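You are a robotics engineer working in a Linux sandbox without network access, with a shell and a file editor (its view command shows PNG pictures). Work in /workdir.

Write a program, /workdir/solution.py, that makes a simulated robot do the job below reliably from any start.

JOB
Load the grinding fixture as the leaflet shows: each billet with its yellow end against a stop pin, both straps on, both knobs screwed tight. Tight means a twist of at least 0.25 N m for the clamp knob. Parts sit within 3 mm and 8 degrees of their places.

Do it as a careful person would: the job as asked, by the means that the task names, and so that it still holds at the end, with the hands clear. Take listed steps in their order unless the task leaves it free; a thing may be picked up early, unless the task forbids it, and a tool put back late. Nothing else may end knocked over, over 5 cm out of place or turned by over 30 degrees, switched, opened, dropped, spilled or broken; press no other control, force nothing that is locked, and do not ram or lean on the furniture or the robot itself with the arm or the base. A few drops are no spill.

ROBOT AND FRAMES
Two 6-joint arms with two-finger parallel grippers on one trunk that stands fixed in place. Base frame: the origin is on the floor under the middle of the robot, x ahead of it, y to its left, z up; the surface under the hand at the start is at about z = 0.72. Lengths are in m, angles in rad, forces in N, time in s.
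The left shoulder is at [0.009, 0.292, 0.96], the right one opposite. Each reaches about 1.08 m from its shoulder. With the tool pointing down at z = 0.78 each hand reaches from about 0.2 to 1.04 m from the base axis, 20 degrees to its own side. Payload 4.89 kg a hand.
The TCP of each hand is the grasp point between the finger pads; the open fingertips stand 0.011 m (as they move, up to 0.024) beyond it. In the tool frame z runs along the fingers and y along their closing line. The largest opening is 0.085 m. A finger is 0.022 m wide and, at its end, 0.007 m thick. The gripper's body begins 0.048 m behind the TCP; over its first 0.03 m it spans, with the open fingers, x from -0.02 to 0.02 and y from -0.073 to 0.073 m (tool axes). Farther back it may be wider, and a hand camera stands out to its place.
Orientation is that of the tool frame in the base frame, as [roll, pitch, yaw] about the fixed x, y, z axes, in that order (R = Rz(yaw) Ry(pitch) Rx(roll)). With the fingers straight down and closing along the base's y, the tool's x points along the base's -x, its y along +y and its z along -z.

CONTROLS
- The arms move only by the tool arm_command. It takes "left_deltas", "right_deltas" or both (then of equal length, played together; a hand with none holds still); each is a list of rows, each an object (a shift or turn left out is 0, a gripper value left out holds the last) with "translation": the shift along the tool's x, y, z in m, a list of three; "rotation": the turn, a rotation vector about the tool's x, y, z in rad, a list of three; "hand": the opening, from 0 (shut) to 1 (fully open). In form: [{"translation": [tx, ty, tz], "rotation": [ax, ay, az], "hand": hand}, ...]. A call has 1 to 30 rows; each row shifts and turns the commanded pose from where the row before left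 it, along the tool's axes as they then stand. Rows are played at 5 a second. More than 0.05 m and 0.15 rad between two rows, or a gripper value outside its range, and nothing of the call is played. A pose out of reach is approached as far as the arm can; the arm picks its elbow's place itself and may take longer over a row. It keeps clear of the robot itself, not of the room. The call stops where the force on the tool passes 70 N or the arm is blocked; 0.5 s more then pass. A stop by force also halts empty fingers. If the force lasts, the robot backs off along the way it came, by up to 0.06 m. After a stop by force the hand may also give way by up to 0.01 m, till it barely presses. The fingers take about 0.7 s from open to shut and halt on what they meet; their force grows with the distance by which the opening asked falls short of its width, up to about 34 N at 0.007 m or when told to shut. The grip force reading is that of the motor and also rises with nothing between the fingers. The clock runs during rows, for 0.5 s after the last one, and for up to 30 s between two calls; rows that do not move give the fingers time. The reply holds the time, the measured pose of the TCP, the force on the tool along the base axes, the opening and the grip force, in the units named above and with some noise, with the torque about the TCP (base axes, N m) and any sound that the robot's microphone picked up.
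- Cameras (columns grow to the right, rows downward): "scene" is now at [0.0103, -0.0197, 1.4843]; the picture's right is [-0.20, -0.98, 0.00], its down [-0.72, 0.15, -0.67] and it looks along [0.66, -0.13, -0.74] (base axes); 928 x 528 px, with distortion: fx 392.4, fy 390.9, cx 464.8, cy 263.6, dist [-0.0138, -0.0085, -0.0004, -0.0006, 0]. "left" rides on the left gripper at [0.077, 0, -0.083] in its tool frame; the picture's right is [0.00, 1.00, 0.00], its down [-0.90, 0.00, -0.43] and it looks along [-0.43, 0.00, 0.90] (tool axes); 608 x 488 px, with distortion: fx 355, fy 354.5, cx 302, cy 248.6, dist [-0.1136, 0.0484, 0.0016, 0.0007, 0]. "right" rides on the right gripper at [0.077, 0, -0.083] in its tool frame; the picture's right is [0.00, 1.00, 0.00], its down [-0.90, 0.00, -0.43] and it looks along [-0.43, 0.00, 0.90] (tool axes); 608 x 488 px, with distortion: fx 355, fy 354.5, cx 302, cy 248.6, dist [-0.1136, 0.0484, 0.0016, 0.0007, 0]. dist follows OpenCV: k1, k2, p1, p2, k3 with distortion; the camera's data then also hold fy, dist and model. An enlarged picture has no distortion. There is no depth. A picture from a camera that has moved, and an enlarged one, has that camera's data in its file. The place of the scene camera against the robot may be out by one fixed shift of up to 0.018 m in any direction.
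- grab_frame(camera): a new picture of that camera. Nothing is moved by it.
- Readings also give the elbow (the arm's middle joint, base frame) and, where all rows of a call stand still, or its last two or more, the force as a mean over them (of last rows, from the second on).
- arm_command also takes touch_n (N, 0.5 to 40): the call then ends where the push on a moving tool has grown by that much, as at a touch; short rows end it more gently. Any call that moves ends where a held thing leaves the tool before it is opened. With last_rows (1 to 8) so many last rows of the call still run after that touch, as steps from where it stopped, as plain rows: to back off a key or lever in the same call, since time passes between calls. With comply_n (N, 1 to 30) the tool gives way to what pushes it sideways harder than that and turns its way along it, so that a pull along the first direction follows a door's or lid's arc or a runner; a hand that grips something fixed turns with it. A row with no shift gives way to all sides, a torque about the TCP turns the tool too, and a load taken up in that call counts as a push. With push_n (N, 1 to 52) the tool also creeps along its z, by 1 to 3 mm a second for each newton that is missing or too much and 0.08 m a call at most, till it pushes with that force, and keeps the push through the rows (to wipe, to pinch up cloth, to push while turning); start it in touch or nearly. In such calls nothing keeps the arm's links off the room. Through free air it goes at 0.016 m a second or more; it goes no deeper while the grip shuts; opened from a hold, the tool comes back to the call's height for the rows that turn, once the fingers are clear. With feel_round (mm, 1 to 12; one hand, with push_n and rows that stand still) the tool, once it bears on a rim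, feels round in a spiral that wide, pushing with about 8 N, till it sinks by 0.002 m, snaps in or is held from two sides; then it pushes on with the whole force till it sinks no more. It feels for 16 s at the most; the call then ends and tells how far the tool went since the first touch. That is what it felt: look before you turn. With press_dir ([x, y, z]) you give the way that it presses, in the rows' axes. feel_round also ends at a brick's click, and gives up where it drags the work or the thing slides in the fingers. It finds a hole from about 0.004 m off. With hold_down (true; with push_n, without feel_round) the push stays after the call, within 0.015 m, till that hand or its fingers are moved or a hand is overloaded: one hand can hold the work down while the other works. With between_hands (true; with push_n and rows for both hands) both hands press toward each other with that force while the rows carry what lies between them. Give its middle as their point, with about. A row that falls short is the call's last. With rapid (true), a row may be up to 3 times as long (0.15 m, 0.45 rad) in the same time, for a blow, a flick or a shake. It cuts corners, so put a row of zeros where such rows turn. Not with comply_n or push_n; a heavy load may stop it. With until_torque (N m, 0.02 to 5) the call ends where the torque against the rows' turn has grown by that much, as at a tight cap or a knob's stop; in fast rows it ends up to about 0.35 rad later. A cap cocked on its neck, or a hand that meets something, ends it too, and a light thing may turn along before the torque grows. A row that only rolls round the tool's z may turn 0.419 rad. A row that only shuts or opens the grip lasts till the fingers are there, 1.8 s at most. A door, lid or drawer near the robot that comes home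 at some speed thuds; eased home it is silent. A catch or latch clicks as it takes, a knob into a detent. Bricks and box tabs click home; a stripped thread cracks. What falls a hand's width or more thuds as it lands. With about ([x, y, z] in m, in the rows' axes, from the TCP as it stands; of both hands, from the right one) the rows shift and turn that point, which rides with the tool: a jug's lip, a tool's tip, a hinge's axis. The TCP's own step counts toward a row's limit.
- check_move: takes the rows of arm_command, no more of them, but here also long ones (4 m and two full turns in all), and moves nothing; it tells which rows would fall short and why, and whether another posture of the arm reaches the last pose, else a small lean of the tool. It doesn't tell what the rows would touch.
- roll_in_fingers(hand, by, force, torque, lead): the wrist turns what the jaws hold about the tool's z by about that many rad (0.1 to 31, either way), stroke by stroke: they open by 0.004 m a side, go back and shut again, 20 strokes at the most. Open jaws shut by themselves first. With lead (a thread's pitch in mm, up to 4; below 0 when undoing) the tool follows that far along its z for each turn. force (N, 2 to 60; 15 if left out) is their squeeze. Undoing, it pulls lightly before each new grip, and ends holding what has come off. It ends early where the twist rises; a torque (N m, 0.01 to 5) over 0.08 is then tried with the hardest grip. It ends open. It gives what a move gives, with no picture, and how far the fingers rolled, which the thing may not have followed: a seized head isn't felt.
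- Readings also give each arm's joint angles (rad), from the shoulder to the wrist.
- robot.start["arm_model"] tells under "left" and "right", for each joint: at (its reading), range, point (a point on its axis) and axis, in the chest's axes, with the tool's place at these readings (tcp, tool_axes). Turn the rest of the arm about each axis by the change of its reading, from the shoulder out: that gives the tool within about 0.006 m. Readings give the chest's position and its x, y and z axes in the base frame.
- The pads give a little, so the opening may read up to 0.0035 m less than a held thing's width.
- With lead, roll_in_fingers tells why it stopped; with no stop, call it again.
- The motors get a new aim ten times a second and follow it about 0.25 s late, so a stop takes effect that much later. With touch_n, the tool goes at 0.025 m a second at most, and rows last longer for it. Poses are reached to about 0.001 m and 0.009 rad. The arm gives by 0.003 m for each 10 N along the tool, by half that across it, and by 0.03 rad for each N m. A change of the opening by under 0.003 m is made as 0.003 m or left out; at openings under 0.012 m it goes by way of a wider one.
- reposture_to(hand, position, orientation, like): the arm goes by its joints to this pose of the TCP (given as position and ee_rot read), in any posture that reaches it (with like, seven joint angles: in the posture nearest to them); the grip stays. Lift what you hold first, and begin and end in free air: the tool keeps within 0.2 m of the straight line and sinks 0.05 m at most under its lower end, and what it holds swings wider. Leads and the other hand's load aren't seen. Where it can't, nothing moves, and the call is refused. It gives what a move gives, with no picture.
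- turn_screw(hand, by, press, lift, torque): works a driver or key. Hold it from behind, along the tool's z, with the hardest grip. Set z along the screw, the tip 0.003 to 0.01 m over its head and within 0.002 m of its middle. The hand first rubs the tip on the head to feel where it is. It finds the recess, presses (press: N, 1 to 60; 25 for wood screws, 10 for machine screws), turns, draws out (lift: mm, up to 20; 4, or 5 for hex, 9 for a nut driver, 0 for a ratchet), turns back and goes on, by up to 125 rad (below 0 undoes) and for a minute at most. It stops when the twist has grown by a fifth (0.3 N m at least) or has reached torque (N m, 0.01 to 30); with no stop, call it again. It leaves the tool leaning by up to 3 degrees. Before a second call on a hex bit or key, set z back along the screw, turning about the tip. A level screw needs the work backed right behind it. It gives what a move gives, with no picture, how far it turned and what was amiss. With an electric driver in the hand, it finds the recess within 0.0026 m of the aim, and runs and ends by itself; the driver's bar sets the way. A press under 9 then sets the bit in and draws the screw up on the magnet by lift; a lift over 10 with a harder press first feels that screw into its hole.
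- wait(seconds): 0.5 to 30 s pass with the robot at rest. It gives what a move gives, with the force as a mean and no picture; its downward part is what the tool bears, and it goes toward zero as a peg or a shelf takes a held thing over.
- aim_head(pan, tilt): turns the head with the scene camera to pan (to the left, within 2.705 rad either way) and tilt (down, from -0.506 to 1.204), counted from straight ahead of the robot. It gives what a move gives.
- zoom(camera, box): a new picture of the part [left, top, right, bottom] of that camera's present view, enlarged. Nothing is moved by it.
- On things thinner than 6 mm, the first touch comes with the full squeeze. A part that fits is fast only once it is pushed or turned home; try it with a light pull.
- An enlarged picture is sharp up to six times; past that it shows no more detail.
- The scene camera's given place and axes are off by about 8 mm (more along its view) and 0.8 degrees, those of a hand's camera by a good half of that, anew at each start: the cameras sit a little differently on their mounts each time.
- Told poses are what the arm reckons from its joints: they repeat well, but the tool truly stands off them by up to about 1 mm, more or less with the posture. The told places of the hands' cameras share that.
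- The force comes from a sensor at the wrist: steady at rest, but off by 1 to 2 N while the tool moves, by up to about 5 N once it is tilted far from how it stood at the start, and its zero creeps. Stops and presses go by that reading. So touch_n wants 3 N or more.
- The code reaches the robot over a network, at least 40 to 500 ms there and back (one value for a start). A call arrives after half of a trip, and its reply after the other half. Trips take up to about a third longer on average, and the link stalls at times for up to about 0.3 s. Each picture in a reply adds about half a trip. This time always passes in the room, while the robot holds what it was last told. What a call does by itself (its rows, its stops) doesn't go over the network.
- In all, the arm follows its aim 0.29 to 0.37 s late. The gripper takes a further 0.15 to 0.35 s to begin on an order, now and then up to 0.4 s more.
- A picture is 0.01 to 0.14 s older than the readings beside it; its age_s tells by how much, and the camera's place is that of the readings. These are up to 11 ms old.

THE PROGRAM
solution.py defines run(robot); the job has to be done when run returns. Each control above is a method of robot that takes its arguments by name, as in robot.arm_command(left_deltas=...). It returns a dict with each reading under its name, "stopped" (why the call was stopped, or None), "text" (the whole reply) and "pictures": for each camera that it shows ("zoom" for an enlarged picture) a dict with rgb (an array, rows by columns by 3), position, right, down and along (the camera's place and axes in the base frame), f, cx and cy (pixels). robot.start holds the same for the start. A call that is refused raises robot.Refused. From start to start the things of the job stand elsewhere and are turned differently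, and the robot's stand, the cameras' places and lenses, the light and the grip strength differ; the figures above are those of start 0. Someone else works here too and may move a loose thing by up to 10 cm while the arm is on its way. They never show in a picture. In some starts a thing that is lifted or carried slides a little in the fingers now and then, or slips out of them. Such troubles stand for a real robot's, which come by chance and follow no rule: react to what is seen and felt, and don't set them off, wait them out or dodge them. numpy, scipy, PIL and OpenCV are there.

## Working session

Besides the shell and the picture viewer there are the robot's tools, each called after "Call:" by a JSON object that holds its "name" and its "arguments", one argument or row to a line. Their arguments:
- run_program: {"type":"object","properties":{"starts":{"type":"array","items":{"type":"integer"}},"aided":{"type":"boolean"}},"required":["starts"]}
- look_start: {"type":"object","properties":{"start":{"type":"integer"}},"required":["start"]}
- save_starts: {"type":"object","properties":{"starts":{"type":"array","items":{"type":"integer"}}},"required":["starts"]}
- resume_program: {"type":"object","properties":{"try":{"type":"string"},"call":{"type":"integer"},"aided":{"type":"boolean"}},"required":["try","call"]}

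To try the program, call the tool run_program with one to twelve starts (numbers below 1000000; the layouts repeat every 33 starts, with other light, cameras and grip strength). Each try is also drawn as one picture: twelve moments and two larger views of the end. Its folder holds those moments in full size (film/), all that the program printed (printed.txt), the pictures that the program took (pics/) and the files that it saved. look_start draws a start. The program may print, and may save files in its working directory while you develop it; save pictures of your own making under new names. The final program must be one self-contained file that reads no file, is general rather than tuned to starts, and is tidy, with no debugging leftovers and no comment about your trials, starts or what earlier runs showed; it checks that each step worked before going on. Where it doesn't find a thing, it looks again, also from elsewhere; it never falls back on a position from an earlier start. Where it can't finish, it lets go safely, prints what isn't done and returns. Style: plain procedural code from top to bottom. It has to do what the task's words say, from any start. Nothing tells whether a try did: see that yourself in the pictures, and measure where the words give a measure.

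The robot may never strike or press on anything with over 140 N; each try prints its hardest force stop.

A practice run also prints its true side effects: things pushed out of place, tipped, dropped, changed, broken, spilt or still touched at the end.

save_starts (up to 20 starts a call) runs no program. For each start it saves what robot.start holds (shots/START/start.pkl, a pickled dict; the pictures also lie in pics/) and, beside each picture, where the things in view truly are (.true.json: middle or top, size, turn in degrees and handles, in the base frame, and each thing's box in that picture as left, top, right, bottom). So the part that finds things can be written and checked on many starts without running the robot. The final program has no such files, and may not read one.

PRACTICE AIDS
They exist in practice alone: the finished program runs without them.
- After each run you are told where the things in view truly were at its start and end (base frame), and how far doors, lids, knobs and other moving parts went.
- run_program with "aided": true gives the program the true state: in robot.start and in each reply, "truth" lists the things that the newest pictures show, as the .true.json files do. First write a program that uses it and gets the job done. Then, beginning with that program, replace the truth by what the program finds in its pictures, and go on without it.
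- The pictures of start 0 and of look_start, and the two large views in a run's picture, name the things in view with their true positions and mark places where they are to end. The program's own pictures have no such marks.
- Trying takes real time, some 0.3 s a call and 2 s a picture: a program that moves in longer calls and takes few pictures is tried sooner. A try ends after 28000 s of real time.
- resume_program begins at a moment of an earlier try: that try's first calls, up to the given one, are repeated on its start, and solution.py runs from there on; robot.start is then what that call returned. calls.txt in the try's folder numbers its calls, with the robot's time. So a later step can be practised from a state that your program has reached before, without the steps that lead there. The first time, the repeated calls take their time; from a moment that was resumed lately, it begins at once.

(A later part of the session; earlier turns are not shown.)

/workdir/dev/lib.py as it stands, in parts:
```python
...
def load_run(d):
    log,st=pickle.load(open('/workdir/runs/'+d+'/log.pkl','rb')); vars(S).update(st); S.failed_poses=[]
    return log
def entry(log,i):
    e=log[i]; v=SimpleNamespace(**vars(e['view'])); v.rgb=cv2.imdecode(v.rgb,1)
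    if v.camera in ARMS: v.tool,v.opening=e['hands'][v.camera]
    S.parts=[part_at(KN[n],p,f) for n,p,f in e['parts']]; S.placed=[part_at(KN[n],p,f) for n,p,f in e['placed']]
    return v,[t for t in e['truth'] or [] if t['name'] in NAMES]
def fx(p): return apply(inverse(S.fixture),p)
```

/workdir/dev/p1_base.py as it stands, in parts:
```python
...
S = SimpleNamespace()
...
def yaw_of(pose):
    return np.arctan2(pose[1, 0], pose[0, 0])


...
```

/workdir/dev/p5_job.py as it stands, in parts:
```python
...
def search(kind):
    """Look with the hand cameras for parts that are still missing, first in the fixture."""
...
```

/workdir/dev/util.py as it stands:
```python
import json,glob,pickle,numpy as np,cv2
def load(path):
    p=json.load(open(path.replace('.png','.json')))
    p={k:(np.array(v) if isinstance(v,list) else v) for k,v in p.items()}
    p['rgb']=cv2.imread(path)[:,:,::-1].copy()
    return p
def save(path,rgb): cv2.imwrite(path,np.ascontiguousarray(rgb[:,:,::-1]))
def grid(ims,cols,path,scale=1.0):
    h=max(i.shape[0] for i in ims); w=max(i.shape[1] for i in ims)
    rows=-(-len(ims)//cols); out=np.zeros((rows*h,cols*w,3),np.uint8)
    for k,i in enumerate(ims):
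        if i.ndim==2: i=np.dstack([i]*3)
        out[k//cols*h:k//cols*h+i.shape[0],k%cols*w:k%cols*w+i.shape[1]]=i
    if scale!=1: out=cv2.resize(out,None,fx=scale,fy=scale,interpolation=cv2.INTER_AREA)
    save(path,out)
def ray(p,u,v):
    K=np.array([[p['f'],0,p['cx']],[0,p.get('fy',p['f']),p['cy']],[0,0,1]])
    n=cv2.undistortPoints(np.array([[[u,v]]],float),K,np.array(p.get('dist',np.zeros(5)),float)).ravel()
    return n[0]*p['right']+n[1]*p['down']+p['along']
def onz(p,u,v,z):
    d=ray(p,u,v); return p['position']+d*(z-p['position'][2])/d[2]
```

```bash
cd /workdir/runs; for s in 5 8 14 15 17 19 38 41; do echo == $s; grep -E "PLAN|PRINT" 015_start$s/trace.txt | cut -c1-200 | head -12; done
```

```text
== 5
   60.0 PLAN ('right', 'stop pin', [0.2982, 0.0057, 0.021], '->', 1, [-0.034, 0.0356, 0.027], 'cost 0.1', 'tilt 0', 'skew 0', 'open 0.030', 'stretch 0.439')
   98.2 PLAN ('right', 'stop pin', [0.1933, 0.0918, 0.025], '->', 2, [0.034, 0.0356, 0.027], 'cost 0.1', 'tilt 0', 'skew 0', 'open 0.030', 'stretch 0.572')
  131.6 PLAN ('left', 'stop pin', [0.2815, 0.0916, 0.025], '->', 3, [0.0951, 0.0366, 0.0272], 'cost 0.3', 'tilt 0', 'skew 0', 'open 0.030', 'stretch 0.772')
  170.0 PLAN ('right', 'stop pin', [0.2605, 0.0635, 0.021], '->', 1, [-0.034, 0.0356, 0.027], 'cost 0.3', 'tilt 0', 'skew 0', 'open 0.030', 'stretch 0.498')
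  195.7 PRINT Setting it down here: the right hand didn't get where it should (None)
  200.6 PRINT Trying again: the right hand didn't get where it should (None)
  205.7 PLAN ('left', 'stop pin', [-0.0589, -0.1361, 0.021], '->', 0, [-0.1009, 0.036, 0.0272], 'cost 0.4', 'tilt 0', 'skew 0', 'open 0.030', 'stretch 0.596')
  244.1 PLAN ('right', 'stop pin', [-0.0978, 0.0358, 0.0272], '->', 0, [-0.098, 0.0356, 0.027], 'cost 0.7', 'tilt 19', 'skew 0', 'open 0.030', 'stretch 0.752')
  274.2 PLAN ('right', 'stop pin', [-0.0341, 0.0356, 0.0281], '->', 1, [-0.034, 0.0356, 0.027], 'cost 0.8', 'tilt 19', 'skew 0', 'open 0.030', 'stretch 0.689')
  304.0 PLAN ('right', 'stop pin', [-0.034, 0.0356, 0.0272], '->', 1, [-0.034, 0.0356, 0.027], 'cost 0.8', 'tilt 19', 'skew 0', 'open 0.030', 'stretch 0.689')
  333.4 PLAN ('right', 'stop pin', [-0.0339, 0.0357, 0.0273], '->', 1, [-0.034, 0.0356, 0.027], 'cost 0.8', 'tilt 19', 'skew 0', 'open 0.030', 'stretch 0.689')
  362.9 PLAN ('right', 'stop pin', [-0.034, 0.0356, 0.0273], '->', 1, [-0.034, 0.0356, 0.027], 'cost 0.8', 'tilt 19', 'skew 0', 'open 0.030', 'stretch 0.689')
== 8
   60.5 PLAN ('right', 'stop pin', [0.1927, 0.0922, 0.0246], '->', 2, [0.034, 0.0356, 0.027], 'cost 0.1', 'tilt 0', 'skew 0', 'open 0.030', 'stretch 0.600')
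   95.6 PLAN ('right', 'stop pin', [0.2369, 0.0924, 0.0246], '->', 3, [0.098, 0.0356, 0.027], 'cost 0.1', 'tilt 0', 'skew 0', 'open 0.030', 'stretch 0.558')
  129.0 PLAN ('right', 'stop pin', [0.2809, 0.0922, 0.0246], '->', 3, [0.098, 0.0356, 0.027], 'cost 0.3', 'tilt 0', 'skew 0', 'open 0.030', 'stretch 0.516')
  202.0 PRINT Trying again: the stop pin has slid in the fingers
  206.5 PLAN ('right', 'stop pin', [0.325, 0.0922, 0.0246], '->', 2, [0.034, 0.0356, 0.027], 'cost 0.3', 'tilt 0', 'skew 0', 'open 0.030', 'stretch 0.475')
  243.8 PRINT Trying again: the right hand didn't get where it should (None)
  284.9 PLAN ('right', 'stop pin', [0.098, 0.0355, 0.0286], '->', 1, [-0.034, 0.0356, 0.027], 'cost 1.5', 'tilt 19', 'skew 0', 'open 0.030', 'stretch 0.648')
  302.3 PRINT Trying again: the right hand didn't get where it should (stopped in row 7 (right hand): the held thing left the tool; the commanded pose is now the measured one)
  306.8 PLAN ('left', 'stop pin', [0.3005, -0.1695, 0.0206], '->', 1, [-0.0357, 0.0353, 0.0266], 'cost 0.4', 'tilt 0', 'skew 0', 'open 0.030', 'stretch 0.454')
  351.7 PLAN ('left', 'stop pin', [0.0853, 0.0456, 0.0406], '->', 0, [-0.0997, 0.0354, 0.0266], 'cost 0.5', 'tilt 0', 'skew 0', 'open 0.030', 'stretch 0.696')
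  385.6 PLAN ('right', 'stop pin', [0.0339, 0.0355, 0.0271], '->', 2, [0.034, 0.0356, 0.027], 'cost 0.7', 'tilt 19', 'skew 0', 'open 0.030', 'stretch 0.660')
  415.7 PLAN ('right', 'stop pin', [0.0341, 0.0357, 0.027], '->', 2, [0.034, 0.0356, 0.027], 'cost 0.7', 'tilt 19', 'skew 0', 'open 0.030', 'stretch 0.661')
== 14
   55.6 PLAN ('right', 'stop pin', [0.3252, 0.092, 0.0254], '->', 1, [-0.034, 0.0356, 0.027], 'cost 0.1', 'tilt 0', 'skew 0', 'open 0.030', 'stretch 0.452')
   98.2 PLAN ('right', 'stop pin', [0.2813, 0.092, 0.0254], '->', 2, [0.034, 0.0356, 0.027], 'cost 0.1', 'tilt 0', 'skew 0', 'open 0.030', 'stretch 0.491')
  135.5 PLAN ('right', 'stop pin', [0.2234, 0.0652, 0.0214], '->', 3, [0.098, 0.0356, 0.027], 'cost 0.1', 'tilt 0', 'skew 0', 'open 0.030', 'stretch 0.532')
  164.1 PLAN ('right', 'stop pin', [0.1931, 0.0918, 0.0254], '->', 2, [0.034, 0.0356, 0.027], 'cost 0.3', 'tilt 0', 'skew 0', 'open 0.030', 'stretch 0.571')
  192.9 PRINT Trying again: the right hand didn't get where it should (None)
  197.0 PLAN ('right', 'stop pin', [0.1201, -0.169, 0.0214], '->', 1, [-0.034, 0.0356, 0.027], 'cost 0.3', 'tilt 0', 'skew 0', 'open 0.030', 'stretch 0.583')
  227.1 PRINT Trying again: the right hand didn't get where it should (None)
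  249.7 PLAN ('left', 'stop pin', [0.1214, -0.1702, 0.0214], '->', 0, [-0.0994, 0.0348, 0.0281], 'cost 0.3', 'tilt 0', 'skew 0', 'open 0.030', 'stretch 0.512')
  278.1 PLAN ('right', 'stop pin', [-0.0339, 0.0358, 0.0276], '->', 1, [-0.034, 0.0356, 0.027], 'cost 0.8', 'tilt 19', 'skew 0', 'open 0.030', 'stretch 0.689')
  295.9 PRINT Trying again: the right hand didn't get where it should (stopped in row 6 (right hand): the held thing left the tool; the commanded pose is now the measured one)
  300.4 PLAN ('right', 'stop pin', [-0.0341, 0.0355, 0.0277], '->', 1, [-0.034, 0.0356, 0.027], 'cost 0.9', 'tilt 19', 'skew 0', 'open 0.030', 'stretch 0.695')
  326.8 PLAN ('right', 'stop pin', [-0.034, 0.0356, 0.028], '->', 1, [-0.034, 0.0356, 0.027], 'cost 0.9', 'tilt 19', 'skew 0', 'open 0.030', 'stretch 0.695')
== 15
   54.7 PLAN ('right', 'stop pin', [0.2367, 0.0921, 0.0253], '->', 1, [-0.034, 0.0356, 0.027], 'cost 0.1', 'tilt 0', 'skew 0', 'open 0.030', 'stretch 0.494')
   98.1 PLAN ('right', 'stop pin', [0.1925, 0.0924, 0.0253], '->', 2, [0.034, 0.0356, 0.027], 'cost 0.1', 'tilt 0', 'skew 0', 'open 0.030', 'stretch 0.537')
  128.2 PLAN ('right', 'stop pin', [0.2811, 0.0922, 0.0253], '->', 3, [0.098, 0.0356, 0.027], 'cost 0.1', 'tilt 0', 'skew 0', 'open 0.030', 'stretch 0.451')
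  157.2 PLAN ('right', 'stop pin', [0.3252, 0.092, 0.0253], '->', 3, [0.098, 0.0356, 0.027], 'cost 0.3', 'tilt 0', 'skew 0', 'open 0.030', 'stretch 0.408')
  254.2 PRINT Setting it down here: the right hand didn't get where it should (None)
  260.3 PRINT Trying again: the right hand didn't get where it should (None)
  264.8 PLAN ('right', 'stop pin', [0.0341, 0.0357, 0.0268], '->', 2, [0.034, 0.0356, 0.027], 'cost 0.4', 'tilt 0', 'skew 0', 'open 0.030', 'stretch 0.681')
  292.8 PLAN ('right', 'stop pin', [0.0341, 0.0358, 0.0275], '->', 2, [0.034, 0.0356, 0.027], 'cost 0.4', 'tilt 0', 'skew 0', 'open 0.030', 'stretch 0.681')
  320.6 PLAN ('right', 'stop pin', [0.0338, 0.0354, 0.0271], '->', 2, [0.034, 0.0356, 0.027], 'cost 0.4', 'tilt 0', 'skew 0', 'open 0.030', 'stretch 0.681')
  348.6 PLAN ('right', 'stop pin', [0.0977, 0.0354, 0.0277], '->', 0, [-0.098, 0.0356, 0.027], 'cost 0.7', 'tilt 19', 'skew 0', 'open 0.030', 'stretch 0.539')
  383.3 PLAN ('right', 'stop pin', [-0.0338, 0.0358, 0.0277], '->', 1, [-0.034, 0.0356, 0.027], 'cost 0.2', 'tilt 0', 'skew 0', 'open 0.030', 'stretch 0.749')
  411.6 PLAN ('left', 'stop pin', [0.0905, -0.0946, 0.0063], '->', None, [0.03, -0.1, 0.021], 'cost 4.8', 'tilt 45', 'skew 0', 'open 0.030', 'stretch 0.621')
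== 17
   65.1 PLAN ('left', 'stop pin', [0.3903, 0.0838, 0.0211], '->', 0, [-0.0964, 0.0351, 0.0268], 'cost 0.1', 'tilt 0', 'skew 0', 'open 0.030', 'stretch 0.779')
   92.1 PRINT Trying again: the left hand didn't get where it should (stopped in row 5 (left hand): the held thing left the tool; the commanded pose is now the measured one)
   97.9 PLAN ('right', 'stop pin', [0.3846, 0.0829, 0.0211], '->', 1, [-0.034, 0.0356, 0.027], 'cost 0.1', 'tilt 0', 'skew 0', 'open 0.030', 'stretch 0.397')
  138.9 PLAN ('right', 'stop pin', [0.2815, 0.0913, 0.0251], '->', 2, [0.034, 0.0356, 0.027], 'cost 0.1', 'tilt 0', 'skew 0', 'open 0.030', 'stretch 0.493')
  175.2 PLAN ('right', 'stop pin', [0.1933, 0.0913, 0.0251], '->', 3, [0.098, 0.0356, 0.027], 'cost 0.1', 'tilt 0', 'skew 0', 'open 0.030', 'stretch 0.573')
  211.8 PLAN ('right', 'stop pin', [0.2376, 0.0911, 0.0251], '->', 2, [0.034, 0.0356, 0.027], 'cost 0.3', 'tilt 0', 'skew 0', 'open 0.030', 'stretch 0.533')
  288.8 PRINT Trying again: the stop pin has slid in the fingers
  293.5 PLAN ('right', 'stop pin', [0.041, 0.0483, 0.0411], '->', 2, [0.034, 0.0356, 0.027], 'cost 0.6', 'tilt 0', 'skew 0', 'open 0.030', 'stretch 0.703')
  328.0 PRINT Trying again: the stop pin has slid in the fingers
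  349.0 PLAN ('right', 'stop pin', [0.0339, 0.0356, 0.0274], '->', 2, [0.034, 0.0356, 0.027], 'cost 0.4', 'tilt 0', 'skew 0', 'open 0.030', 'stretch 0.705')
  377.8 PLAN ('right', 'stop pin', [0.034, 0.0356, 0.0275], '->', 2, [0.034, 0.0356, 0.027], 'cost 0.4', 'tilt 0', 'skew 0', 'open 0.030', 'stretch 0.705')
  416.2 PLAN ('right', 'stop pin', [0.0341, 0.0357, 0.0275], '->', 2, [0.034, 0.0356, 0.027], 'cost 0.4', 'tilt 0', 'skew 0', 'open 0.030', 'stretch 0.705')
== 19
   56.6 PLAN ('right', 'stop pin', [0.1927, 0.092, 0.025], '->', 3, [0.098, 0.0356, 0.027], 'cost 0.1', 'tilt 0', 'skew 0', 'open 0.030', 'stretch 0.667')
   91.8 PLAN ('left', 'stop pin', [0.2367, 0.0919, 0.025], '->', 2, [0.035, 0.0369, 0.0279], 'cost 0.1', 'tilt 0', 'skew 0', 'open 0.030', 'stretch 0.774')
  130.9 PLAN ('right', 'stop pin', [0.2957, -0.0126, 0.021], '->', 3, [0.098, 0.0356, 0.027], 'cost 0.3', 'tilt 0', 'skew 0', 'open 0.030', 'stretch 0.533')
  214.5 PRINT Trying again: the stop pin has slid in the fingers
  218.2 PLAN ('right', 'stop pin', [0.2809, 0.092, 0.025], '->', 3, [0.098, 0.0356, 0.027], 'cost 0.3', 'tilt 0', 'skew 0', 'open 0.030', 'stretch 0.584')
  242.5 PRINT Setting it down here: the right hand didn't get where it should (None)
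  247.4 PRINT Trying again: the right hand didn't get where it should (None)
  290.5 PLAN ('left', 'stop pin', [0.0933, -0.1022, 0.021], '->', 1, [-0.033, 0.0371, 0.0279], 'cost 0.5', 'tilt 0', 'skew 0', 'open 0.030', 'stretch 0.610')
  320.1 PLAN ('right', 'stop pin', [0.098, 0.0357, 0.0277], '->', 3, [0.098, 0.0356, 0.027], 'cost 0.8', 'tilt 19', 'skew 0', 'open 0.030', 'stretch 0.658')
  351.1 PLAN ('right', 'stop pin', [0.0981, 0.0357, 0.0277], '->', 3, [0.098, 0.0356, 0.027], 'cost 0.8', 'tilt 19', 'skew 0', 'open 0.030', 'stretch 0.658')
  381.3 PLAN ('left', 'stop pin', [0.0338, 0.0354, 0.0269], '->', 2, [0.035, 0.0369, 0.0279], 'cost 0.6', 'tilt 0', 'skew 0', 'open 0.030', 'stretch 0.762')
  412.8 PLAN ('right', 'stop pin', [0.098, 0.0357, 0.0277], '->', 3, [0.098, 0.0356, 0.027], 'cost 0.8', 'tilt 19', 'skew 0', 'open 0.030', 'stretch 0.658')
== 38
   69.7 PLAN ('right', 'stop pin', [0.2983, 0.0061, 0.0212], '->', 1, [-0.034, 0.0356, 0.027], 'cost 0.1', 'tilt 0', 'skew 0', 'open 0.030', 'stretch 0.439')
  108.9 PLAN ('right', 'stop pin', [0.1929, 0.0923, 0.0252], '->', 2, [0.034, 0.0356, 0.027], 'cost 0.1', 'tilt 0', 'skew 0', 'open 0.030', 'stretch 0.573')
  162.7 PLAN ('left', 'stop pin', [0.2814, 0.0918, 0.0252], '->', 0, [-0.0993, 0.0336, 0.0278], 'cost 0.3', 'tilt 0', 'skew 0', 'open 0.030', 'stretch 0.773')
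  208.6 PLAN ('right', 'stop pin', [0.2605, 0.0637, 0.0212], '->', 3, [0.098, 0.0356, 0.027], 'cost 0.2', 'tilt 0', 'skew 0', 'open 0.030', 'stretch 0.498')
  249.1 PLAN ('right', 'stop pin', [-0.034, 0.0356, 0.0276], '->', 1, [-0.034, 0.0356, 0.027], 'cost 0.4', 'tilt 0', 'skew 0', 'open 0.030', 'stretch 0.770')
  281.7 PLAN ('right', 'stop pin', [-0.034, 0.0357, 0.0284], '->', 1, [-0.034, 0.0356, 0.027], 'cost 0.3', 'tilt 0', 'skew 0', 'open 0.030', 'stretch 0.770')
  314.0 PLAN ('right', 'stop pin', [-0.0338, 0.0358, 0.0283], '->', 1, [-0.034, 0.0356, 0.027], 'cost 0.3', 'tilt 0', 'skew 0', 'open 0.030', 'stretch 0.770')
  346.5 PLAN ('right', 'stop pin', [-0.0339, 0.0358, 0.0283], '->', 1, [-0.034, 0.0356, 0.027], 'cost 0.3', 'tilt 0', 'skew 0', 'open 0.030', 'stretch 0.770')
  382.0 PLAN ('right', 'stop pin', [-0.034, 0.0356, 0.0283], '->', 1, [-0.034, 0.0356, 0.027], 'cost 0.3', 'tilt 0', 'skew 0', 'open 0.030', 'stretch 0.770')
  415.1 PLAN ('right', 'stop pin', [-0.0341, 0.0356, 0.0283], '->', 1, [-0.034, 0.0356, 0.027], 'cost 0.3', 'tilt 0', 'skew 0', 'open 0.030', 'stretch 0.770')
  465.5 PLAN ('right', 'stop pin', [-0.0341, 0.0356, 0.0274], '->', 1, [-0.034, 0.0356, 0.027], 'cost 0.4', 'tilt 0', 'skew 0', 'open 0.030', 'stretch 0.770')
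  503.6 PLAN ('right', 'stop pin', [0.0978, 0.0355, 0.028], '->', 3, [0.098, 0.0356, 0.027], 'cost 0.4', 'tilt 0', 'skew 0', 'open 0.030', 'stretch 0.642')
== 41
   55.9 PLAN ('right', 'stop pin', [0.1933, 0.0917, 0.0255], '->', 2, [0.034, 0.0356, 0.027], 'cost 0.1', 'tilt 0', 'skew 0', 'open 0.030', 'stretch 0.600')
   89.1 PLAN ('right', 'stop pin', [0.2375, 0.0916, 0.0255], '->', 3, [0.098, 0.0356, 0.027], 'cost 0.1', 'tilt 0', 'skew 0', 'open 0.030', 'stretch 0.558')
  119.0 PLAN ('right', 'stop pin', [0.2816, 0.0916, 0.0255], '->', 3, [0.098, 0.0356, 0.027], 'cost 0.3', 'tilt 0', 'skew 0', 'open 0.030', 'stretch 0.516')
  150.5 PRINT Trying again: the right hand didn't get where it should (None)
  154.3 PLAN ('right', 'stop pin', [0.3007, -0.1691, 0.0215], '->', 2, [0.034, 0.0356, 0.027], 'cost 0.3', 'tilt 0', 'skew 0', 'open 0.030', 'stretch 0.449')
  186.5 PRINT Setting it down here: the right hand didn't get where it should (None)
  191.0 PRINT Trying again: the right hand didn't get where it should (None)
  228.5 PLAN ('right', 'stop pin', [0.0981, 0.0356, 0.0283], '->', 1, [-0.034, 0.0356, 0.027], 'cost 0.8', 'tilt 19', 'skew 0', 'open 0.030', 'stretch 0.597')
  259.4 PLAN ('left', 'stop pin', [0.302, -0.1713, 0.0215], '->', 3, [0.0964, 0.0353, 0.0275], 'cost 0.3', 'tilt 0', 'skew 0', 'open 0.030', 'stretch 0.453')
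  292.3 PLAN ('left', 'stop pin', [0.3256, 0.0916, 0.0255], '->', 0, [-0.0996, 0.0358, 0.0275], 'cost 0.4', 'tilt 0', 'skew 0', 'open 0.030', 'stretch 0.722')
  328.9 PLAN ('right', 'stop pin', [0.0978, 0.0355, 0.0277], '->', 3, [0.098, 0.0356, 0.027], 'cost 0.8', 'tilt 19', 'skew 0', 'open 0.030', 'stretch 0.597')
  358.6 PLAN ('left', 'stop pin', [-0.0341, 0.0355, 0.0274], '->', 1, [-0.0356, 0.0357, 0.0275], 'cost 0.7', 'tilt 0', 'skew 0', 'open 0.030', 'stretch 0.720')
```

```bash
cd /workdir/runs; for s in 5 14 41; do echo == $s; grep -v zoom 015_start$s/trace.txt | grep -B5 -m1 "TROUBLE" | cut -c1-230; done; echo; for s in 5 9 12 16 17; do echo == $s; grep -E "held thing left|isn't in the f|slid in" 015_start$s/trace.txt | grep -v -E "TROUBLE" | cut -c1-150; done
```

```text
== 5
  177.8   measure stop pin [0.2607, 0.0632, 0.021] z1.00 sh 0.92 fill 0.87 err [0.1, -0.3, -0.0] yaw 31.0/0 tilt 0/0 moved 0.0003
  177.8   #81 arm_ r 2  [0.2612, 0.0635, 0.0776] F [0.1, -0.1, 0.5] w 0.0304  
  179.5   #82 arm_ r 8 {'touch_n': 4.0} [0.2611, 0.0634, 0.0477] F [0.0, 0.1, 0.2] w 0.0304  
  182.0   #83 arm_ r 1  [0.2611, 0.0634, 0.0477] F [-0.2, 0.3, 0.2] w 0.0119  
  183.5   #84 arm_ r 30  [-0.0351, 0.0364, 0.0949] F [-1.7, -0.7, 23.7] w 0.0116  
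  190.7 TROUBLE in carry the right hand didn't get where it should (None)
== 14
  172.0   measure stop pin [0.1941, 0.0908, 0.0254] z1.00 sh 1.00 fill 0.94 err [-0.9, -1.4, 0.0] yaw -135.0/0 tilt 0/0 moved 0.0013
  172.0   #83 arm_ r 2  [0.1941, 0.0902, 0.0839] F [1.1, 0.0, 1.1] w 0.0304  
  173.3   #84 arm_ r 8 {'touch_n': 4.0} [0.1942, 0.091, 0.0514] F [0.4, 0.5, 1.1] w 0.0304  
  175.6   #85 arm_ r 1  [0.1942, 0.091, 0.0516] F [0.5, 0.6, 1.2] w 0.0116  
  177.1   #86 arm_ r 21  [0.0327, 0.0353, 0.094] F [-0.7, -0.5, 22.7] w 0.0116  
  182.2 TROUBLE in carry the right hand didn't get where it should (None)
== 41
  128.1   measure stop pin [0.2824, 0.0903, 0.0255] z1.00 sh 0.96 fill 0.63 err [-0.9, -0.7, 0.0] yaw -135.0/0 tilt 0/0 moved 0.0015
  128.1   #65 arm_ r 2  [0.2828, 0.0906, 0.083] F [0.3, -0.5, -0.3] w 0.0304  
  129.5   #66 arm_ r 8 {'touch_n': 4.0} [0.2829, 0.0906, 0.0523] F [0.3, -0.4, -0.2] w 0.0304  
  131.9   #67 arm_ r 1  [0.2829, 0.0906, 0.0524] F [-0.2, -0.4, -0.2] w 0.012  
  133.5   #68 arm_ r 19  [0.0956, 0.0364, 0.0949] F [-1.0, -0.5, 23.9] w 0.0117  
  138.2 TROUBLE in carry the right hand didn't get where it should (None)

== 5
  691.0 PRINT Trying again: the billet has slid in the fingers
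== 9
  285.4 PRINT Trying again: the stop pin has slid in the fingers
== 12
   98.9 PRINT Trying again: the stop pin has slid in the fingers
  364.2   #153 arm_ l 16  [0.0325, -0.1037, 0.0772] F [0.0, -0.2, -0.4] w 0.0 stopped in row 16 (left hand): the held thing left the tool; the command
  371.6 PRINT Trying again: the left hand didn't get where it should (stopped in row 16 (left hand): the held thing left the tool; the commanded pose 
  404.1 PRINT Trying again: the billet has slid in the fingers
== 16
  468.1 PRINT Trying again: the knob isn't in the fingers
== 17
   86.5   #38 arm_ l 30  [0.3643, 0.0737, 0.0762] F [0.2, 0.2, 0.3] w 0.0 stopped in row 5 (left hand): the held thing left the tool; the commanded po
   92.1 PRINT Trying again: the left hand didn't get where it should (stopped in row 5 (left hand): the held thing left the tool; the commanded pose i
  288.8 PRINT Trying again: the stop pin has slid in the fingers
  328.0 PRINT Trying again: the stop pin has slid in the fingers
  839.1 PRINT Trying again: the stop pin has slid in the fingers
  960.4 PRINT Trying again: the stop pin has slid in the fingers
```

```bash
cd /workdir/runs; grep -v zoom 015_start5/trace.txt | awk '$1>1085' | grep -v "^           " | cut -c1-200 | grep -A14 -m1 "PLAN.*knob" ; echo ....; grep -E "PLAN|PRINT|SURVEY" 015_start5/trace.txt | tail -14 | cut -c1-170; echo; grep -v zoom 015_start16/trace.txt | grep -B8 -A3 -m1 "TROUBLE" | cut -c1-200; echo; grep -v zoom 015_start9/trace.txt | grep -B10 -m1 "TROUBLE" | cut -c1-220;  echo; grep -v zoom 015_start12/trace.txt | grep -B6 -m1 "TROUBLE" | cut -c1-220
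```

```text
....
  807.9 SURVEY knob filled [] parts 12 
  807.9 PLAN ('left', 'knob', [0.0645, -0.0759, 0.013], '->', 0, [-0.0688, 0.0005, 0.0892], 'cost 0.0', 'tilt 0', 'skew 0', 'open 0.059', 'stretch 0.616')
 1014.8 SURVEY knob filled [0] parts 12 
 1014.8 PLAN ('left', 'knob', [0.2743, -0.1792, 0.013], '->', 1, [0.0632, 0.0009, 0.0892], 'cost 0.0', 'tilt 0', 'skew 0', 'open 0.059', 'stretch 0.496')
 1064.2 PRINT Trying again: a knob didn't come tight (the grip shut on nothing)
 1274.9 SURVEY knob filled [0] parts 11 
 1274.9 PLAN None
 1274.9 PRINT Trying again: no knob was found within reach
 1478.6 SURVEY knob filled [0] parts 11 
 1478.6 PLAN None
 1478.6 PRINT Trying again: no knob was found within reach
 1681.9 SURVEY knob filled [0] parts 11 
 1681.9 PLAN None
 1681.9 PRINT Trying again: no knob was found within reach


  247.3   lower False [0.0013, -0.0002, 0.0181]
  247.3   #106 arm_ r 1  [0.1001, 0.0352, 0.0781] F [-1.2, -0.5, -0.8] w 0.0115  
  248.3   hold False stop pin [0.0997, 0.0354, 0.0446] z1.00 sh 0.00 fill 0.00 err [-0.2, -2.7, 17.6] yaw -13.0/76 tilt 0/1 sh 0.15 vs hold [-0.0003, -0.0004, 0.0065] 0.6 deg
  248.3   #108 arm_ r 3 {'touch_n': 7.0} [0.098, 0.0352, 0.0884] F [0.1, -0.6, -1.0] w 0.0115  
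  250.7   #109 arm_ r 1  [0.0981, 0.0352, 0.0788] F [-0.3, 0.1, -0.3] w 0.0115  
  251.6   #110 arm_ r 6 {'touch_n': 4.0} [0.0982, 0.0355, 0.0724] F [-0.5, 0.1, 1.1] w 0.0115 stopped in row 4 (right hand): the force on the tool changed by as much as was asked; the commanded pose now l 
  253.1   #111 arm_ r 3 {'push_n': 9} [0.0926, 0.0382, 0.0726] F [-2.2, -0.8, 5.4] w 0.0115  ['the right tool went since the first touch: [0.0022, 0.0053, 0.0003]']
  270.5   lower False [-0.006, 0.003, 0.0121]
  270.5   #112 arm_ r 2  [0.0929, 0.0382, 0.0843] F [-0.5, -0.5, -1.1] w 0.0115  
  271.7   hold True stop pin [0.0843, 0.0383, 0.0539] z0.90 sh 0.00 fill 0.00 err [0.7, 10.8, -27.1] yaw -13.0/74 tilt 3/26 sh 0.14 vs hold [-0.008, 0.0004, -0.003] 26.1 deg
  271.7 TROUBLE in put_in_place the stop pin has slid in the fingers

   76.4   measure stop pin [0.1942, 0.0904, 0.0255] z1.00 sh 0.97 fill 0.92 err [-0.0, -1.4, 0.0] yaw -90.0/0 tilt 0/0 moved 0.0008
   76.4   #35 arm_ r 2  [0.1938, 0.0901, 0.0843] F [-0.1, 1.1, -0.1] w 0.0295  
   78.4   #36 arm_ r 8 {'touch_n': 4.0} [0.1942, 0.0902, 0.0518] F [0.0, 0.6, -0.4] w 0.0295  
   81.0   #37 arm_ r 1  [0.194, 0.0902, 0.0518] F [-0.1, 1.5, -0.1] w 0.0116  
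   82.7   #38 arm_ r 13  [0.0982, 0.0352, 0.0804] F [0.4, 0.3, 0.0] w 0.012  
   86.5   hold True stop pin [0.1016, 0.036, 0.0434] z1.00 sh 0.00 fill 0.00 err [-0.7, 1.1, 0.8] yaw -11.0/75 tilt 15/1 sh 0.82 vs hold [0.0033, -0.0007, 0.0102] 0.3 deg
   86.5 TROUBLE in put_in_place the stop pin has slid in the fingers
```

```bash
cd /workdir/runs; awk '$1>1014 && $1<1070' 015_start5/trace.txt | grep -v "^           " | cut -c1-230; echo; awk '$1>455 && $1<475' 015_start16/trace.txt | cut -c1-220; echo; awk '$1>205 && $1<248' 015_start9/trace.txt | grep -v "^           "| cut -c1-230
```

```text
 1014.8   #386 zoom[109] scene survey
 1014.8   #387 zoom[110] scene survey
 1014.8 SURVEY knob filled [0] parts 12 
 1014.8 PLAN ('left', 'knob', [0.2743, -0.1792, 0.013], '->', 1, [0.0632, 0.0009, 0.0892], 'cost 0.0', 'tilt 0', 'skew 0', 'open 0.059', 'stretch 0.496')
 1014.8   #388 arm_ l 17  [0.2755, -0.1799, 0.1068] F [0.1, 0.2, -1.1] w 0.0589  
 1020.8   #389 zoom[111] left measure
 1020.8   measure knob [0.2721, -0.1783, 0.013] z1.00 sh 1.00 fill 1.00 err [1.0, 1.0, 0.0] yaw 98.0/8 tilt 0/0 moved 0.0024
 1020.8   #390 arm_ l 2  [0.2717, -0.1778, 0.0665] F [-0.2, 0.4, -0.2] w 0.0589  
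 1022.5   #391 arm_ l 8 {'touch_n': 4.0} [0.2715, -0.1776, 0.0363] F [0.3, 0.0, -0.7] w 0.0589  
 1025.0   #392 arm_ l 1  [0.2721, -0.178, 0.0366] F [0.3, -0.1, -0.8] w 0.0397  
 1027.2   #393 arm_ l 28  [0.0627, 0.001, 0.1314] F [0.0, 0.2, -1.3] w 0.0397  
 1033.9   #394 zoom[112] left measure_hold
 1033.9   hold False knob [0.0627, 0.001, 0.1077] z1.00 sh 0.00 fill 0.00 err [1.8, -0.1, -0.3] yaw 105.0/15 tilt 0/0 sh 0.99 vs hold [0.0, 0.0, 0.0] 0.0 deg
 1033.9   #395 arm_ l 1 {'touch_n': 7.0} [0.0625, 0.0011, 0.1325] F [0.1, 0.4, -1.6] w 0.0397  
 1035.4   #396 arm_ l 1  [0.0627, 0.0012, 0.1234] F [0.1, 0.0, -1.0] w 0.0397  
 1036.5   #397 arm_ l 4 {'touch_n': 4.0} [0.0642, 0.0014, 0.1144] F [-2.0, -0.5, -1.9] w 0.0397 stopped in row 4 (left hand): the force on the tool changed by as much as was asked; the commanded pose now li 
 1038.1   lower True [0.001, 0.0004, 0.0015]
 1038.1   #398 roll l 0 {'by': 25} [0.0632, 0.0004, 0.1144] F [0.1, 0.0, -0.4] w 0.0 the grip shut on nothing ['heard: thud, thud', 'fingers rolled: 2.618', 'strokes: 2']
 1061.0 TROUBLE in screw_down a knob didn't come tight (the grip shut on nothing)
 1061.0   #399 arm_ l 1  [0.0632, 0.0004, 0.1144] F [-0.2, 0.3, -0.3] w 0.0119  
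 1062.5   #400 arm_ l 4  [0.0635, 0.0002, 0.1595] F [-0.4, 0.0, -0.5] w 0.0119  
 1064.2 PRINT Trying again: a knob didn't come tight (the grip shut on nothing)
 1064.2   #401 arm_ l 19  [-0.0781, -0.6013, 0.3306] F [0.1, -0.2, -0.9] w 0.0119  
 1068.9   #402 zoom[113] scene survey
 1068.9   #403 zoom[114] scene survey
 1068.9   #404 arm_ r 17  [0.0536, -0.0001, 0.204] F [0.1, 0.1, 0.6] w 0.0847  

  459.4   #208 zoom[63] left measure
  459.4   measure knob [0.3195, -0.1593, 0.0137] z1.00 sh 1.00 fill 1.00 err [0.2, 0.7, -0.0] yaw -74.0/16 tilt 0/0 moved 0.0020
  459.4   #209 arm_ l 2  [0.3199, -0.1582, 0.0678] F [-0.2, 0.7, -0.1] w 0.0587  
  461.0   #210 arm_ l 8 {'touch_n': 4.0} [0.3195, -0.1583, 0.0377] F [-0.4, 0.4, 0.0] w 0.0587  
  463.5   #211 arm_ l 1  [0.3195, -0.1583, 0.0378] F [-0.4, 0.5, 0.2] w 0.0  
  465.1   #212 arm_ l 1  [0.3195, -0.1583, 0.0378] F [-0.2, 0.4, 0.3] w 0.012  
  466.5   #213 arm_ l 4  [0.3196, -0.1581, 0.0824] F [-0.3, 0.2, -1.5] w 0.012  
  468.1 PRINT Trying again: the knob isn't in the fingers
  468.1   #214 arm_ l 22  [-0.3879, -0.3829, 0.3292] F [-0.3, 0.1, -0.6] w 0.012  
  473.4   #215 zoom[64] scene survey
  473.4   #216 zoom[65] scene survey
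  473.4 SURVEY knob filled [] parts 12 
  473.4 PLAN ('left', 'knob', [0.0228, -0.1553, 0.0137], '->', 1, [0.0659, 0.0014, 0.0896], 'cost 0.0', 'tilt 0', 'skew 0', 'open 0.059', 'stretch 0.544')
  473.4   #217 arm_ l 15  [0.0211, -0.1546, 0.107] F [0.1, 0.7, -0.1] w 0.0597  

  205.8   #93 zoom[31] scene survey
  205.8   #94 zoom[32] scene survey
  205.8 SURVEY stop pin filled [1, 2] parts 12 
  205.8 PLAN ('right', 'stop pin', [0.2822, 0.0918, 0.0251], '->', 3, [0.098, 0.0356, 0.027], 'cost 0.5', 'tilt 0', 'skew 0', 'open 0.030', 'stretch 0.743')
  205.8   #95 arm_ r 18  [0.2817, 0.0909, 0.1221] F [-0.9, -0.3, 0.3] w 0.0297  
  214.3   #96 zoom[33] right measure
  214.3   measure stop pin [0.2823, 0.0909, 0.0251] z1.00 sh 0.98 fill 0.88 err [0.7, -1.0, 0.0] yaw -90.0/0 tilt 0/0 moved 0.0010
  214.3   #97 arm_ r 2  [0.2817, 0.0896, 0.082] F [-0.8, 0.2, 0.3] w 0.0297  
  215.8   #98 arm_ r 8 {'touch_n': 4.0} [0.2824, 0.0905, 0.0522] F [-0.5, -0.8, 0.1] w 0.0297  
  218.1   #99 arm_ r 1  [0.2819, 0.0914, 0.0522] F [-0.6, 1.6, 0.9] w 0.0115  
  219.5   #100 arm_ r 24  [0.0975, 0.0364, 0.0913] F [-1.3, -0.7, 16.4] w 0.0115  
  225.3   #101 zoom[34] right measure_hold
  225.3   hold False stop pin [0.0976, 0.0365, 0.0644] z1.00 sh 0.00 fill 0.00 err [-0.0, 1.5, -4.7] yaw -14.0/75 tilt 0/0 sh 0.55 vs hold [0.0, 0.0, 0.0] 0.0 deg
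  225.3   #102 arm_ r 3 {'touch_n': 7.0} [0.0981, 0.0362, 0.0825] F [-0.7, -0.8, 17.3] w 0.0115  
  227.8   #103 arm_ r 1  [0.098, 0.0357, 0.0719] F [-0.4, -0.3, 15.7] w 0.0115  
  228.8   #104 arm_ r 6 {'touch_n': 4.0} [0.0979, 0.0357, 0.0722] F [-0.1, -0.4, 2.2] w 0.0115 stopped in row 2 (right hand): the force on the tool changed by as much as was asked; the commanded pose now l 
  229.9   #105 arm_ r 3 {'push_n': 9} [0.0993, 0.0354, 0.072] F [-1.4, -0.3, 7.3] w 0.0115  ['the right tool went since the first touch: [0.0007, -0.0002, -0.0002]']
  247.3   lower False [0.0013, -0.0002, 0.0181]
  247.3   #106 arm_ r 1  [0.1001, 0.0352, 0.0781] F [-1.2, -0.5, -0.8] w 0.0115  
```

```bash
cd /workdir/runs; python - <<'EOF'
import glob,re
for f in sorted(glob.glob('01[2-5]_start*/trace.txt')):
    L=open(f).read().split('\n')
    for i,l in enumerate(L):
        if ' roll ' in l and 'lower' in L[i-1]:
            h=[x for x in L[max(0,i-9):i] if 'hold' in x and 'knob' in x]
            err=re.search(r'err (\[.*?\])',h[-1]).group(1) if h and 'err' in h[-1] else ''
            F=re.search(r'F (\[.*?\]) w (\S+)',L[i-2])
            rolls=[]
            for x in L[i:i+6]:
                if ' roll ' not in x: break
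                rolls.append(re.search(r'rolled: ([\d.]+)',x).group(1))
            print(f[:11].ljust(12),l.split()[3],L[i-1].split('True')[-1],'err',err,'F',F.group(1),F.group(2),'feel' if 'push_n' in L[i-2] else '',rolls)
EOF
```

```text
013_start12  r  height -0.0004 xy [-0.0003, -0.0006, -0.0004] err [-0.2, -1.6, -0.4] F [-3.1, 0.2, 1.2] 0.0396  ['18.5', '15.708', '3.997']
013_start12  l  height 0.0003 xy [-0.0002, -0.0013, 0.0003] err [-2.4, 1.6, 1.8] F [16.2, 2.4, 4.7] 0.0396 feel ['18.326', '15.708', '4.014']
013_start19  l  height -0.0005 xy [0.0001, -0.0003, -0.0005] err [-0.2, -0.6, 0.0] F [0.1, -0.1, 0.2] 0.0408  ['18.326', '15.708', '4.049']
013_start19  l  height 0.0003 xy [0.0001, -0.0003, 0.0003] err [-0.3, -1.2, 0.5] F [0.1, -0.1, 0.6] 0.0408  ['18.326', '15.708', '3.962']
013_start4/  l  height 0.0001 xy [-0.0006, -0.0008, 0.0001] err [-1.2, -0.2, 0.5] F [-0.5, 0.1, -0.1] 0.0409  ['18.326', '15.708', '3.944']
013_start4/  l  height 0.0004 xy [0.0003, -0.0008, 0.0004] err [-1.0, -0.6, -0.4] F [-1.2, 0.5, 0.8] 0.0409  ['18.151', '15.708', '3.944']
013_start9/  l  height 0.0006 xy [-0.0001, -0.0005, 0.0006] err [-0.7, 0.2, 0.7] F [-0.3, 0.0, 0.0] 0.0409  ['18.326', '15.708', '3.979']
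013_start9/  l  height 0.0005 xy [-0.0006, -0.0006, 0.0005] err [-0.9, 0.1, 0.5] F [0.2, 0.2, 0.3] 0.0409  ['18.151', '15.708', '4.416']
014_start0/  r  [0.0002, -0.0002, -0.0005] err [0.9, 0.3, -0.0] F [-0.5, 0.0, 0.7] 0.0395  ['18.326', '15.708', '3.91']
014_start0/  r  [-0.0002, -0.0006, 0.0007] err [0.7, 0.2, 0.3] F [-0.3, -0.1, 1.1] 0.0408  ['18.5', '15.708', '3.91']
014_start1/  l  [0.0005, -0.0005, 0.0007] err [-0.9, 0.4, 1.6] F [0.1, -0.8, 1.4] 0.0409  ['18.326', '15.708', '3.979']
014_start1/  r  [0.0017, -0.0007, 0.001] err [-2.4, -1.4, 1.7] F [-1.0, -1.2, 1.2] 0.0397 feel ['18.5', '15.708', '4.067']
014_start10  l  [0.0006, -0.001, 0.001] err [-1.1, 0.0, 0.9] F [0.2, 0.0, 1.9] 0.0397  ['18.326', '15.708', '3.962']
014_start10  l  [0.0006, -0.0007, 0.0009] err [-1.9, 0.0, 1.0] F [-3.1, 0.3, -0.9] 0.0407  ['18.151', '15.708', '4.398']
014_start11  l  [0.0001, 0.0004, -0.0001] err [-1.8, 0.7, -0.0] F [-0.4, -0.4, 0.6] 0.0396  ['18.326', '15.708', '3.927']
014_start11  l  [-0.0, 0.0001, 0.0007] err [-1.4, 0.3, 0.5] F [-0.2, -0.1, 0.7] 0.0396  ['18.151', '15.708', '4.363']
014_start13  l  [0.0002, 0.0001, 0.0014] err [-0.9, 1.0, 0.0] F [0.2, -0.8, 0.8] 0.0407  ['18.326', '15.708', '6.266']
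014_start13  r  [0.0015, -0.001, 0.0012] err [-1.9, -1.6, 1.6] F [0.8, 0.8, 0.4] 0.0407 feel ['18.326', '15.708', '3.979']
014_start2/  r  [0.001, -0.0009, 0.0001] err [-1.6, -0.6, -0.7] F [0.6, 1.0, 1.5] 0.0407 feel ['18.326', '15.708', '3.979']
014_start2/  l  [0.0007, -0.0004, 0.0007] err [-0.7, 1.1, 0.6] F [-1.8, 0.1, 0.5] 0.0407  ['18.326', '15.708', '3.962']
014_start3/  r  [0.0007, -0.0007, 0.0001] err [0.1, -0.2, -0.2] F [0.8, 2.0, 1.1] 0.0407 feel ['18.326', '15.708', '3.927']
014_start3/  l  [0.0006, -0.0007, 0.0003] err [-1.8, 0.3, 1.4] F [-0.6, 1.1, 8.8] 0.0396 feel ['18.326', '15.708', '3.927']
014_start4/  l  [-0.0008, -0.0007, 0.0006] err [-0.4, -0.2, 0.3] F [0.4, -0.2, 0.4] 0.0409  ['18.326', '15.708', '4.014']
014_start4/  l  [-0.0008, -0.0003, 0.0004] err [0.4, -0.7, -0.0] F [0.3, 0.3, 0.4] 0.0409  ['18.151', '15.708', '4.468']
014_start5/  l  [0.0015, 0.0002, -0.0008] err [0.7, 0.8, -0.9] F [1.5, -1.3, 0.6] 0.0397 feel ['12.846']
014_start6/  r  [0.001, -0.001, -0.0] err [-1.1, -0.5, -0.6] F [9.6, 6.7, 10.2] 0.0398 feel ['18.326', '15.708', '3.962']
014_start6/  l  [0.0006, -0.0008, 0.0012] err [-2.0, 2.1, 1.2] F [-3.1, 0.8, 0.8] 0.0398  ['18.326', '15.708', '3.962']
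014_start7/  l  [-0.0005, -0.0006, 0.0002] err [-0.4, -0.6, -0.0] F [-0.1, -0.3, -0.1] 0.0409  ['18.326', '15.708', '3.927']
014_start7/  r  [0.0007, -0.0004, -0.0003] err [0.1, 0.3, -0.5] F [1.0, 1.0, 0.7] 0.0409 feel ['18.151', '15.708', '4.102']
014_start8/  r  [0.001, -0.0005, 0.0009] err [-2.4, -0.9, 1.2] F [-2.9, -0.5, 0.9] 0.0396  ['18.5', '15.708', '3.979']
015_start12  r  [-0.001, -0.0012, 0.0004] err [-1.2, -0.0, 0.4] F [-0.3, 0.3, 0.7] 0.0396 feel ['18.5', '15.708', '3.997']
015_start12  l  [0.0004, 0.0, 0.0003] err [-1.0, 0.3, 0.1] F [-0.3, -1.0, 0.4] 0.0396  ['18.151', '15.708', '4.014']
015_start15  r  [0.0017, 0.0001, 0.0005] err [-2.1, -0.9, -0.2] F [1.1, 1.2, 0.1] 0.0396 feel ['18.326', '15.708', '4.835']
015_start15  l  [0.0003, -0.0007, 0.0004] err [0.2, 0.6, 0.6] F [-1.6, -0.3, 0.1] 0.0408  ['18.326', '15.708', '3.944']
015_start16  l  [0.0005, -0.0005, -0.0004] err [-0.2, -0.2, -0.5] F [-0.5, 0.7, 0.0] 0.0395  ['18.326', '15.708', '3.979']
015_start16  l  [0.0, -0.0009, -0.0001] err [-0.8, 0.2, 0.8] F [-1.9, 0.5, 0.2] 0.0409 feel ['18.151', '15.708', '4.416']
015_start5/  l  [0.0008, -0.0002, -0.0004] err [1.0, 1.4, -0.8] F [0.3, -0.3, 0.0] 0.0409  ['18.326', '15.708', '4.032']
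015_start5/  l  [0.001, 0.0004, 0.0015] err [1.8, -0.1, -0.3] F [-2.0, -0.5, -1.9] 0.0397  ['2.618']
015_start9/  l  [-0.0, 0.0006, 0.0009] err [-0.2, -0.2, 0.3] F [3.8, -0.8, 1.0] 0.0409  ['18.326', '15.708', '3.979']
015_start9/  l  [-0.0006, -0.0011, 0.0006] err [-1.5, 0.2, 0.2] F [-0.1, -0.2, 1.2] 0.0409  ['18.151', '15.708', '4.416']
```

```bash
cd /workdir/dev; cat > t_a.py <<'EOF'
from lib import *
ims=[]
log=load_run('015_start5')
for i in (112,113):
    v,tr=entry(log,i); ims.append(v.rgb); print([ (fx(t['centre']).round(4),t['tilt']) for t in tr if t['name']=='clamp knob'])
print(S.fixture[:3,3],S.fixture_for['left'][:3,3],yaw_of(S.fixture),yaw_of(S.fixture_for['left']),S.mount)
util.grid(ims,2,'a.png')
EOF
python t_a.py; ls ../runs/015_start5/ ../runs/015_start5/film; grep -n "" ../runs/015_start5/calls.txt | sed -n 395,400p | cut -c1-300
```

```text
[(array([-0.0669,  0.0006,  0.08  ]), 0), (array([ 0.0639, -0.0003,  0.108 ]), 0)]
[(array([-0.0669,  0.0006,  0.08  ]), 0), (array([ 3.2827, -3.4321, -0.707 ]), 180)]
[0.7713 0.02   0.72  ] [0.7738 0.0215 0.7202] -2.3541630179363686 -2.3508866538352122 {'right': array([ 0.0008,  0.0001, -0.0021,  0.0027, -0.0004, -0.0016]), 'left': array([ 0.0038, -0.001 ,  0.0041,  0.0006,  0.0026, -0.0034]), 'scene': array([ 0.0033, -0.0075, -0.0029, -0.0014,  0.0058, -0.0009])}
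../runs/015_start5/:
calls.txt
film
film.png
log.pkl
pics
printed.txt
solution.py
trace.txt

../runs/015_start5/film:
00_0s.png
01_43s.png
02_109s.png
03_162s.png
04_230s.png
05_363s.png
06_509s.png
07_793s.png
08_1023s.png
09_1203s.png
10_1484s.png
11_1682s.png
395:395 1035.4 s arm_command
396:396 1036.5 s arm_command
397:397 1038.1 s arm_command
398:398 1061.0 s roll_in_fingers
399:399 1062.5 s arm_command
400:400 1064.2 s arm_command
```

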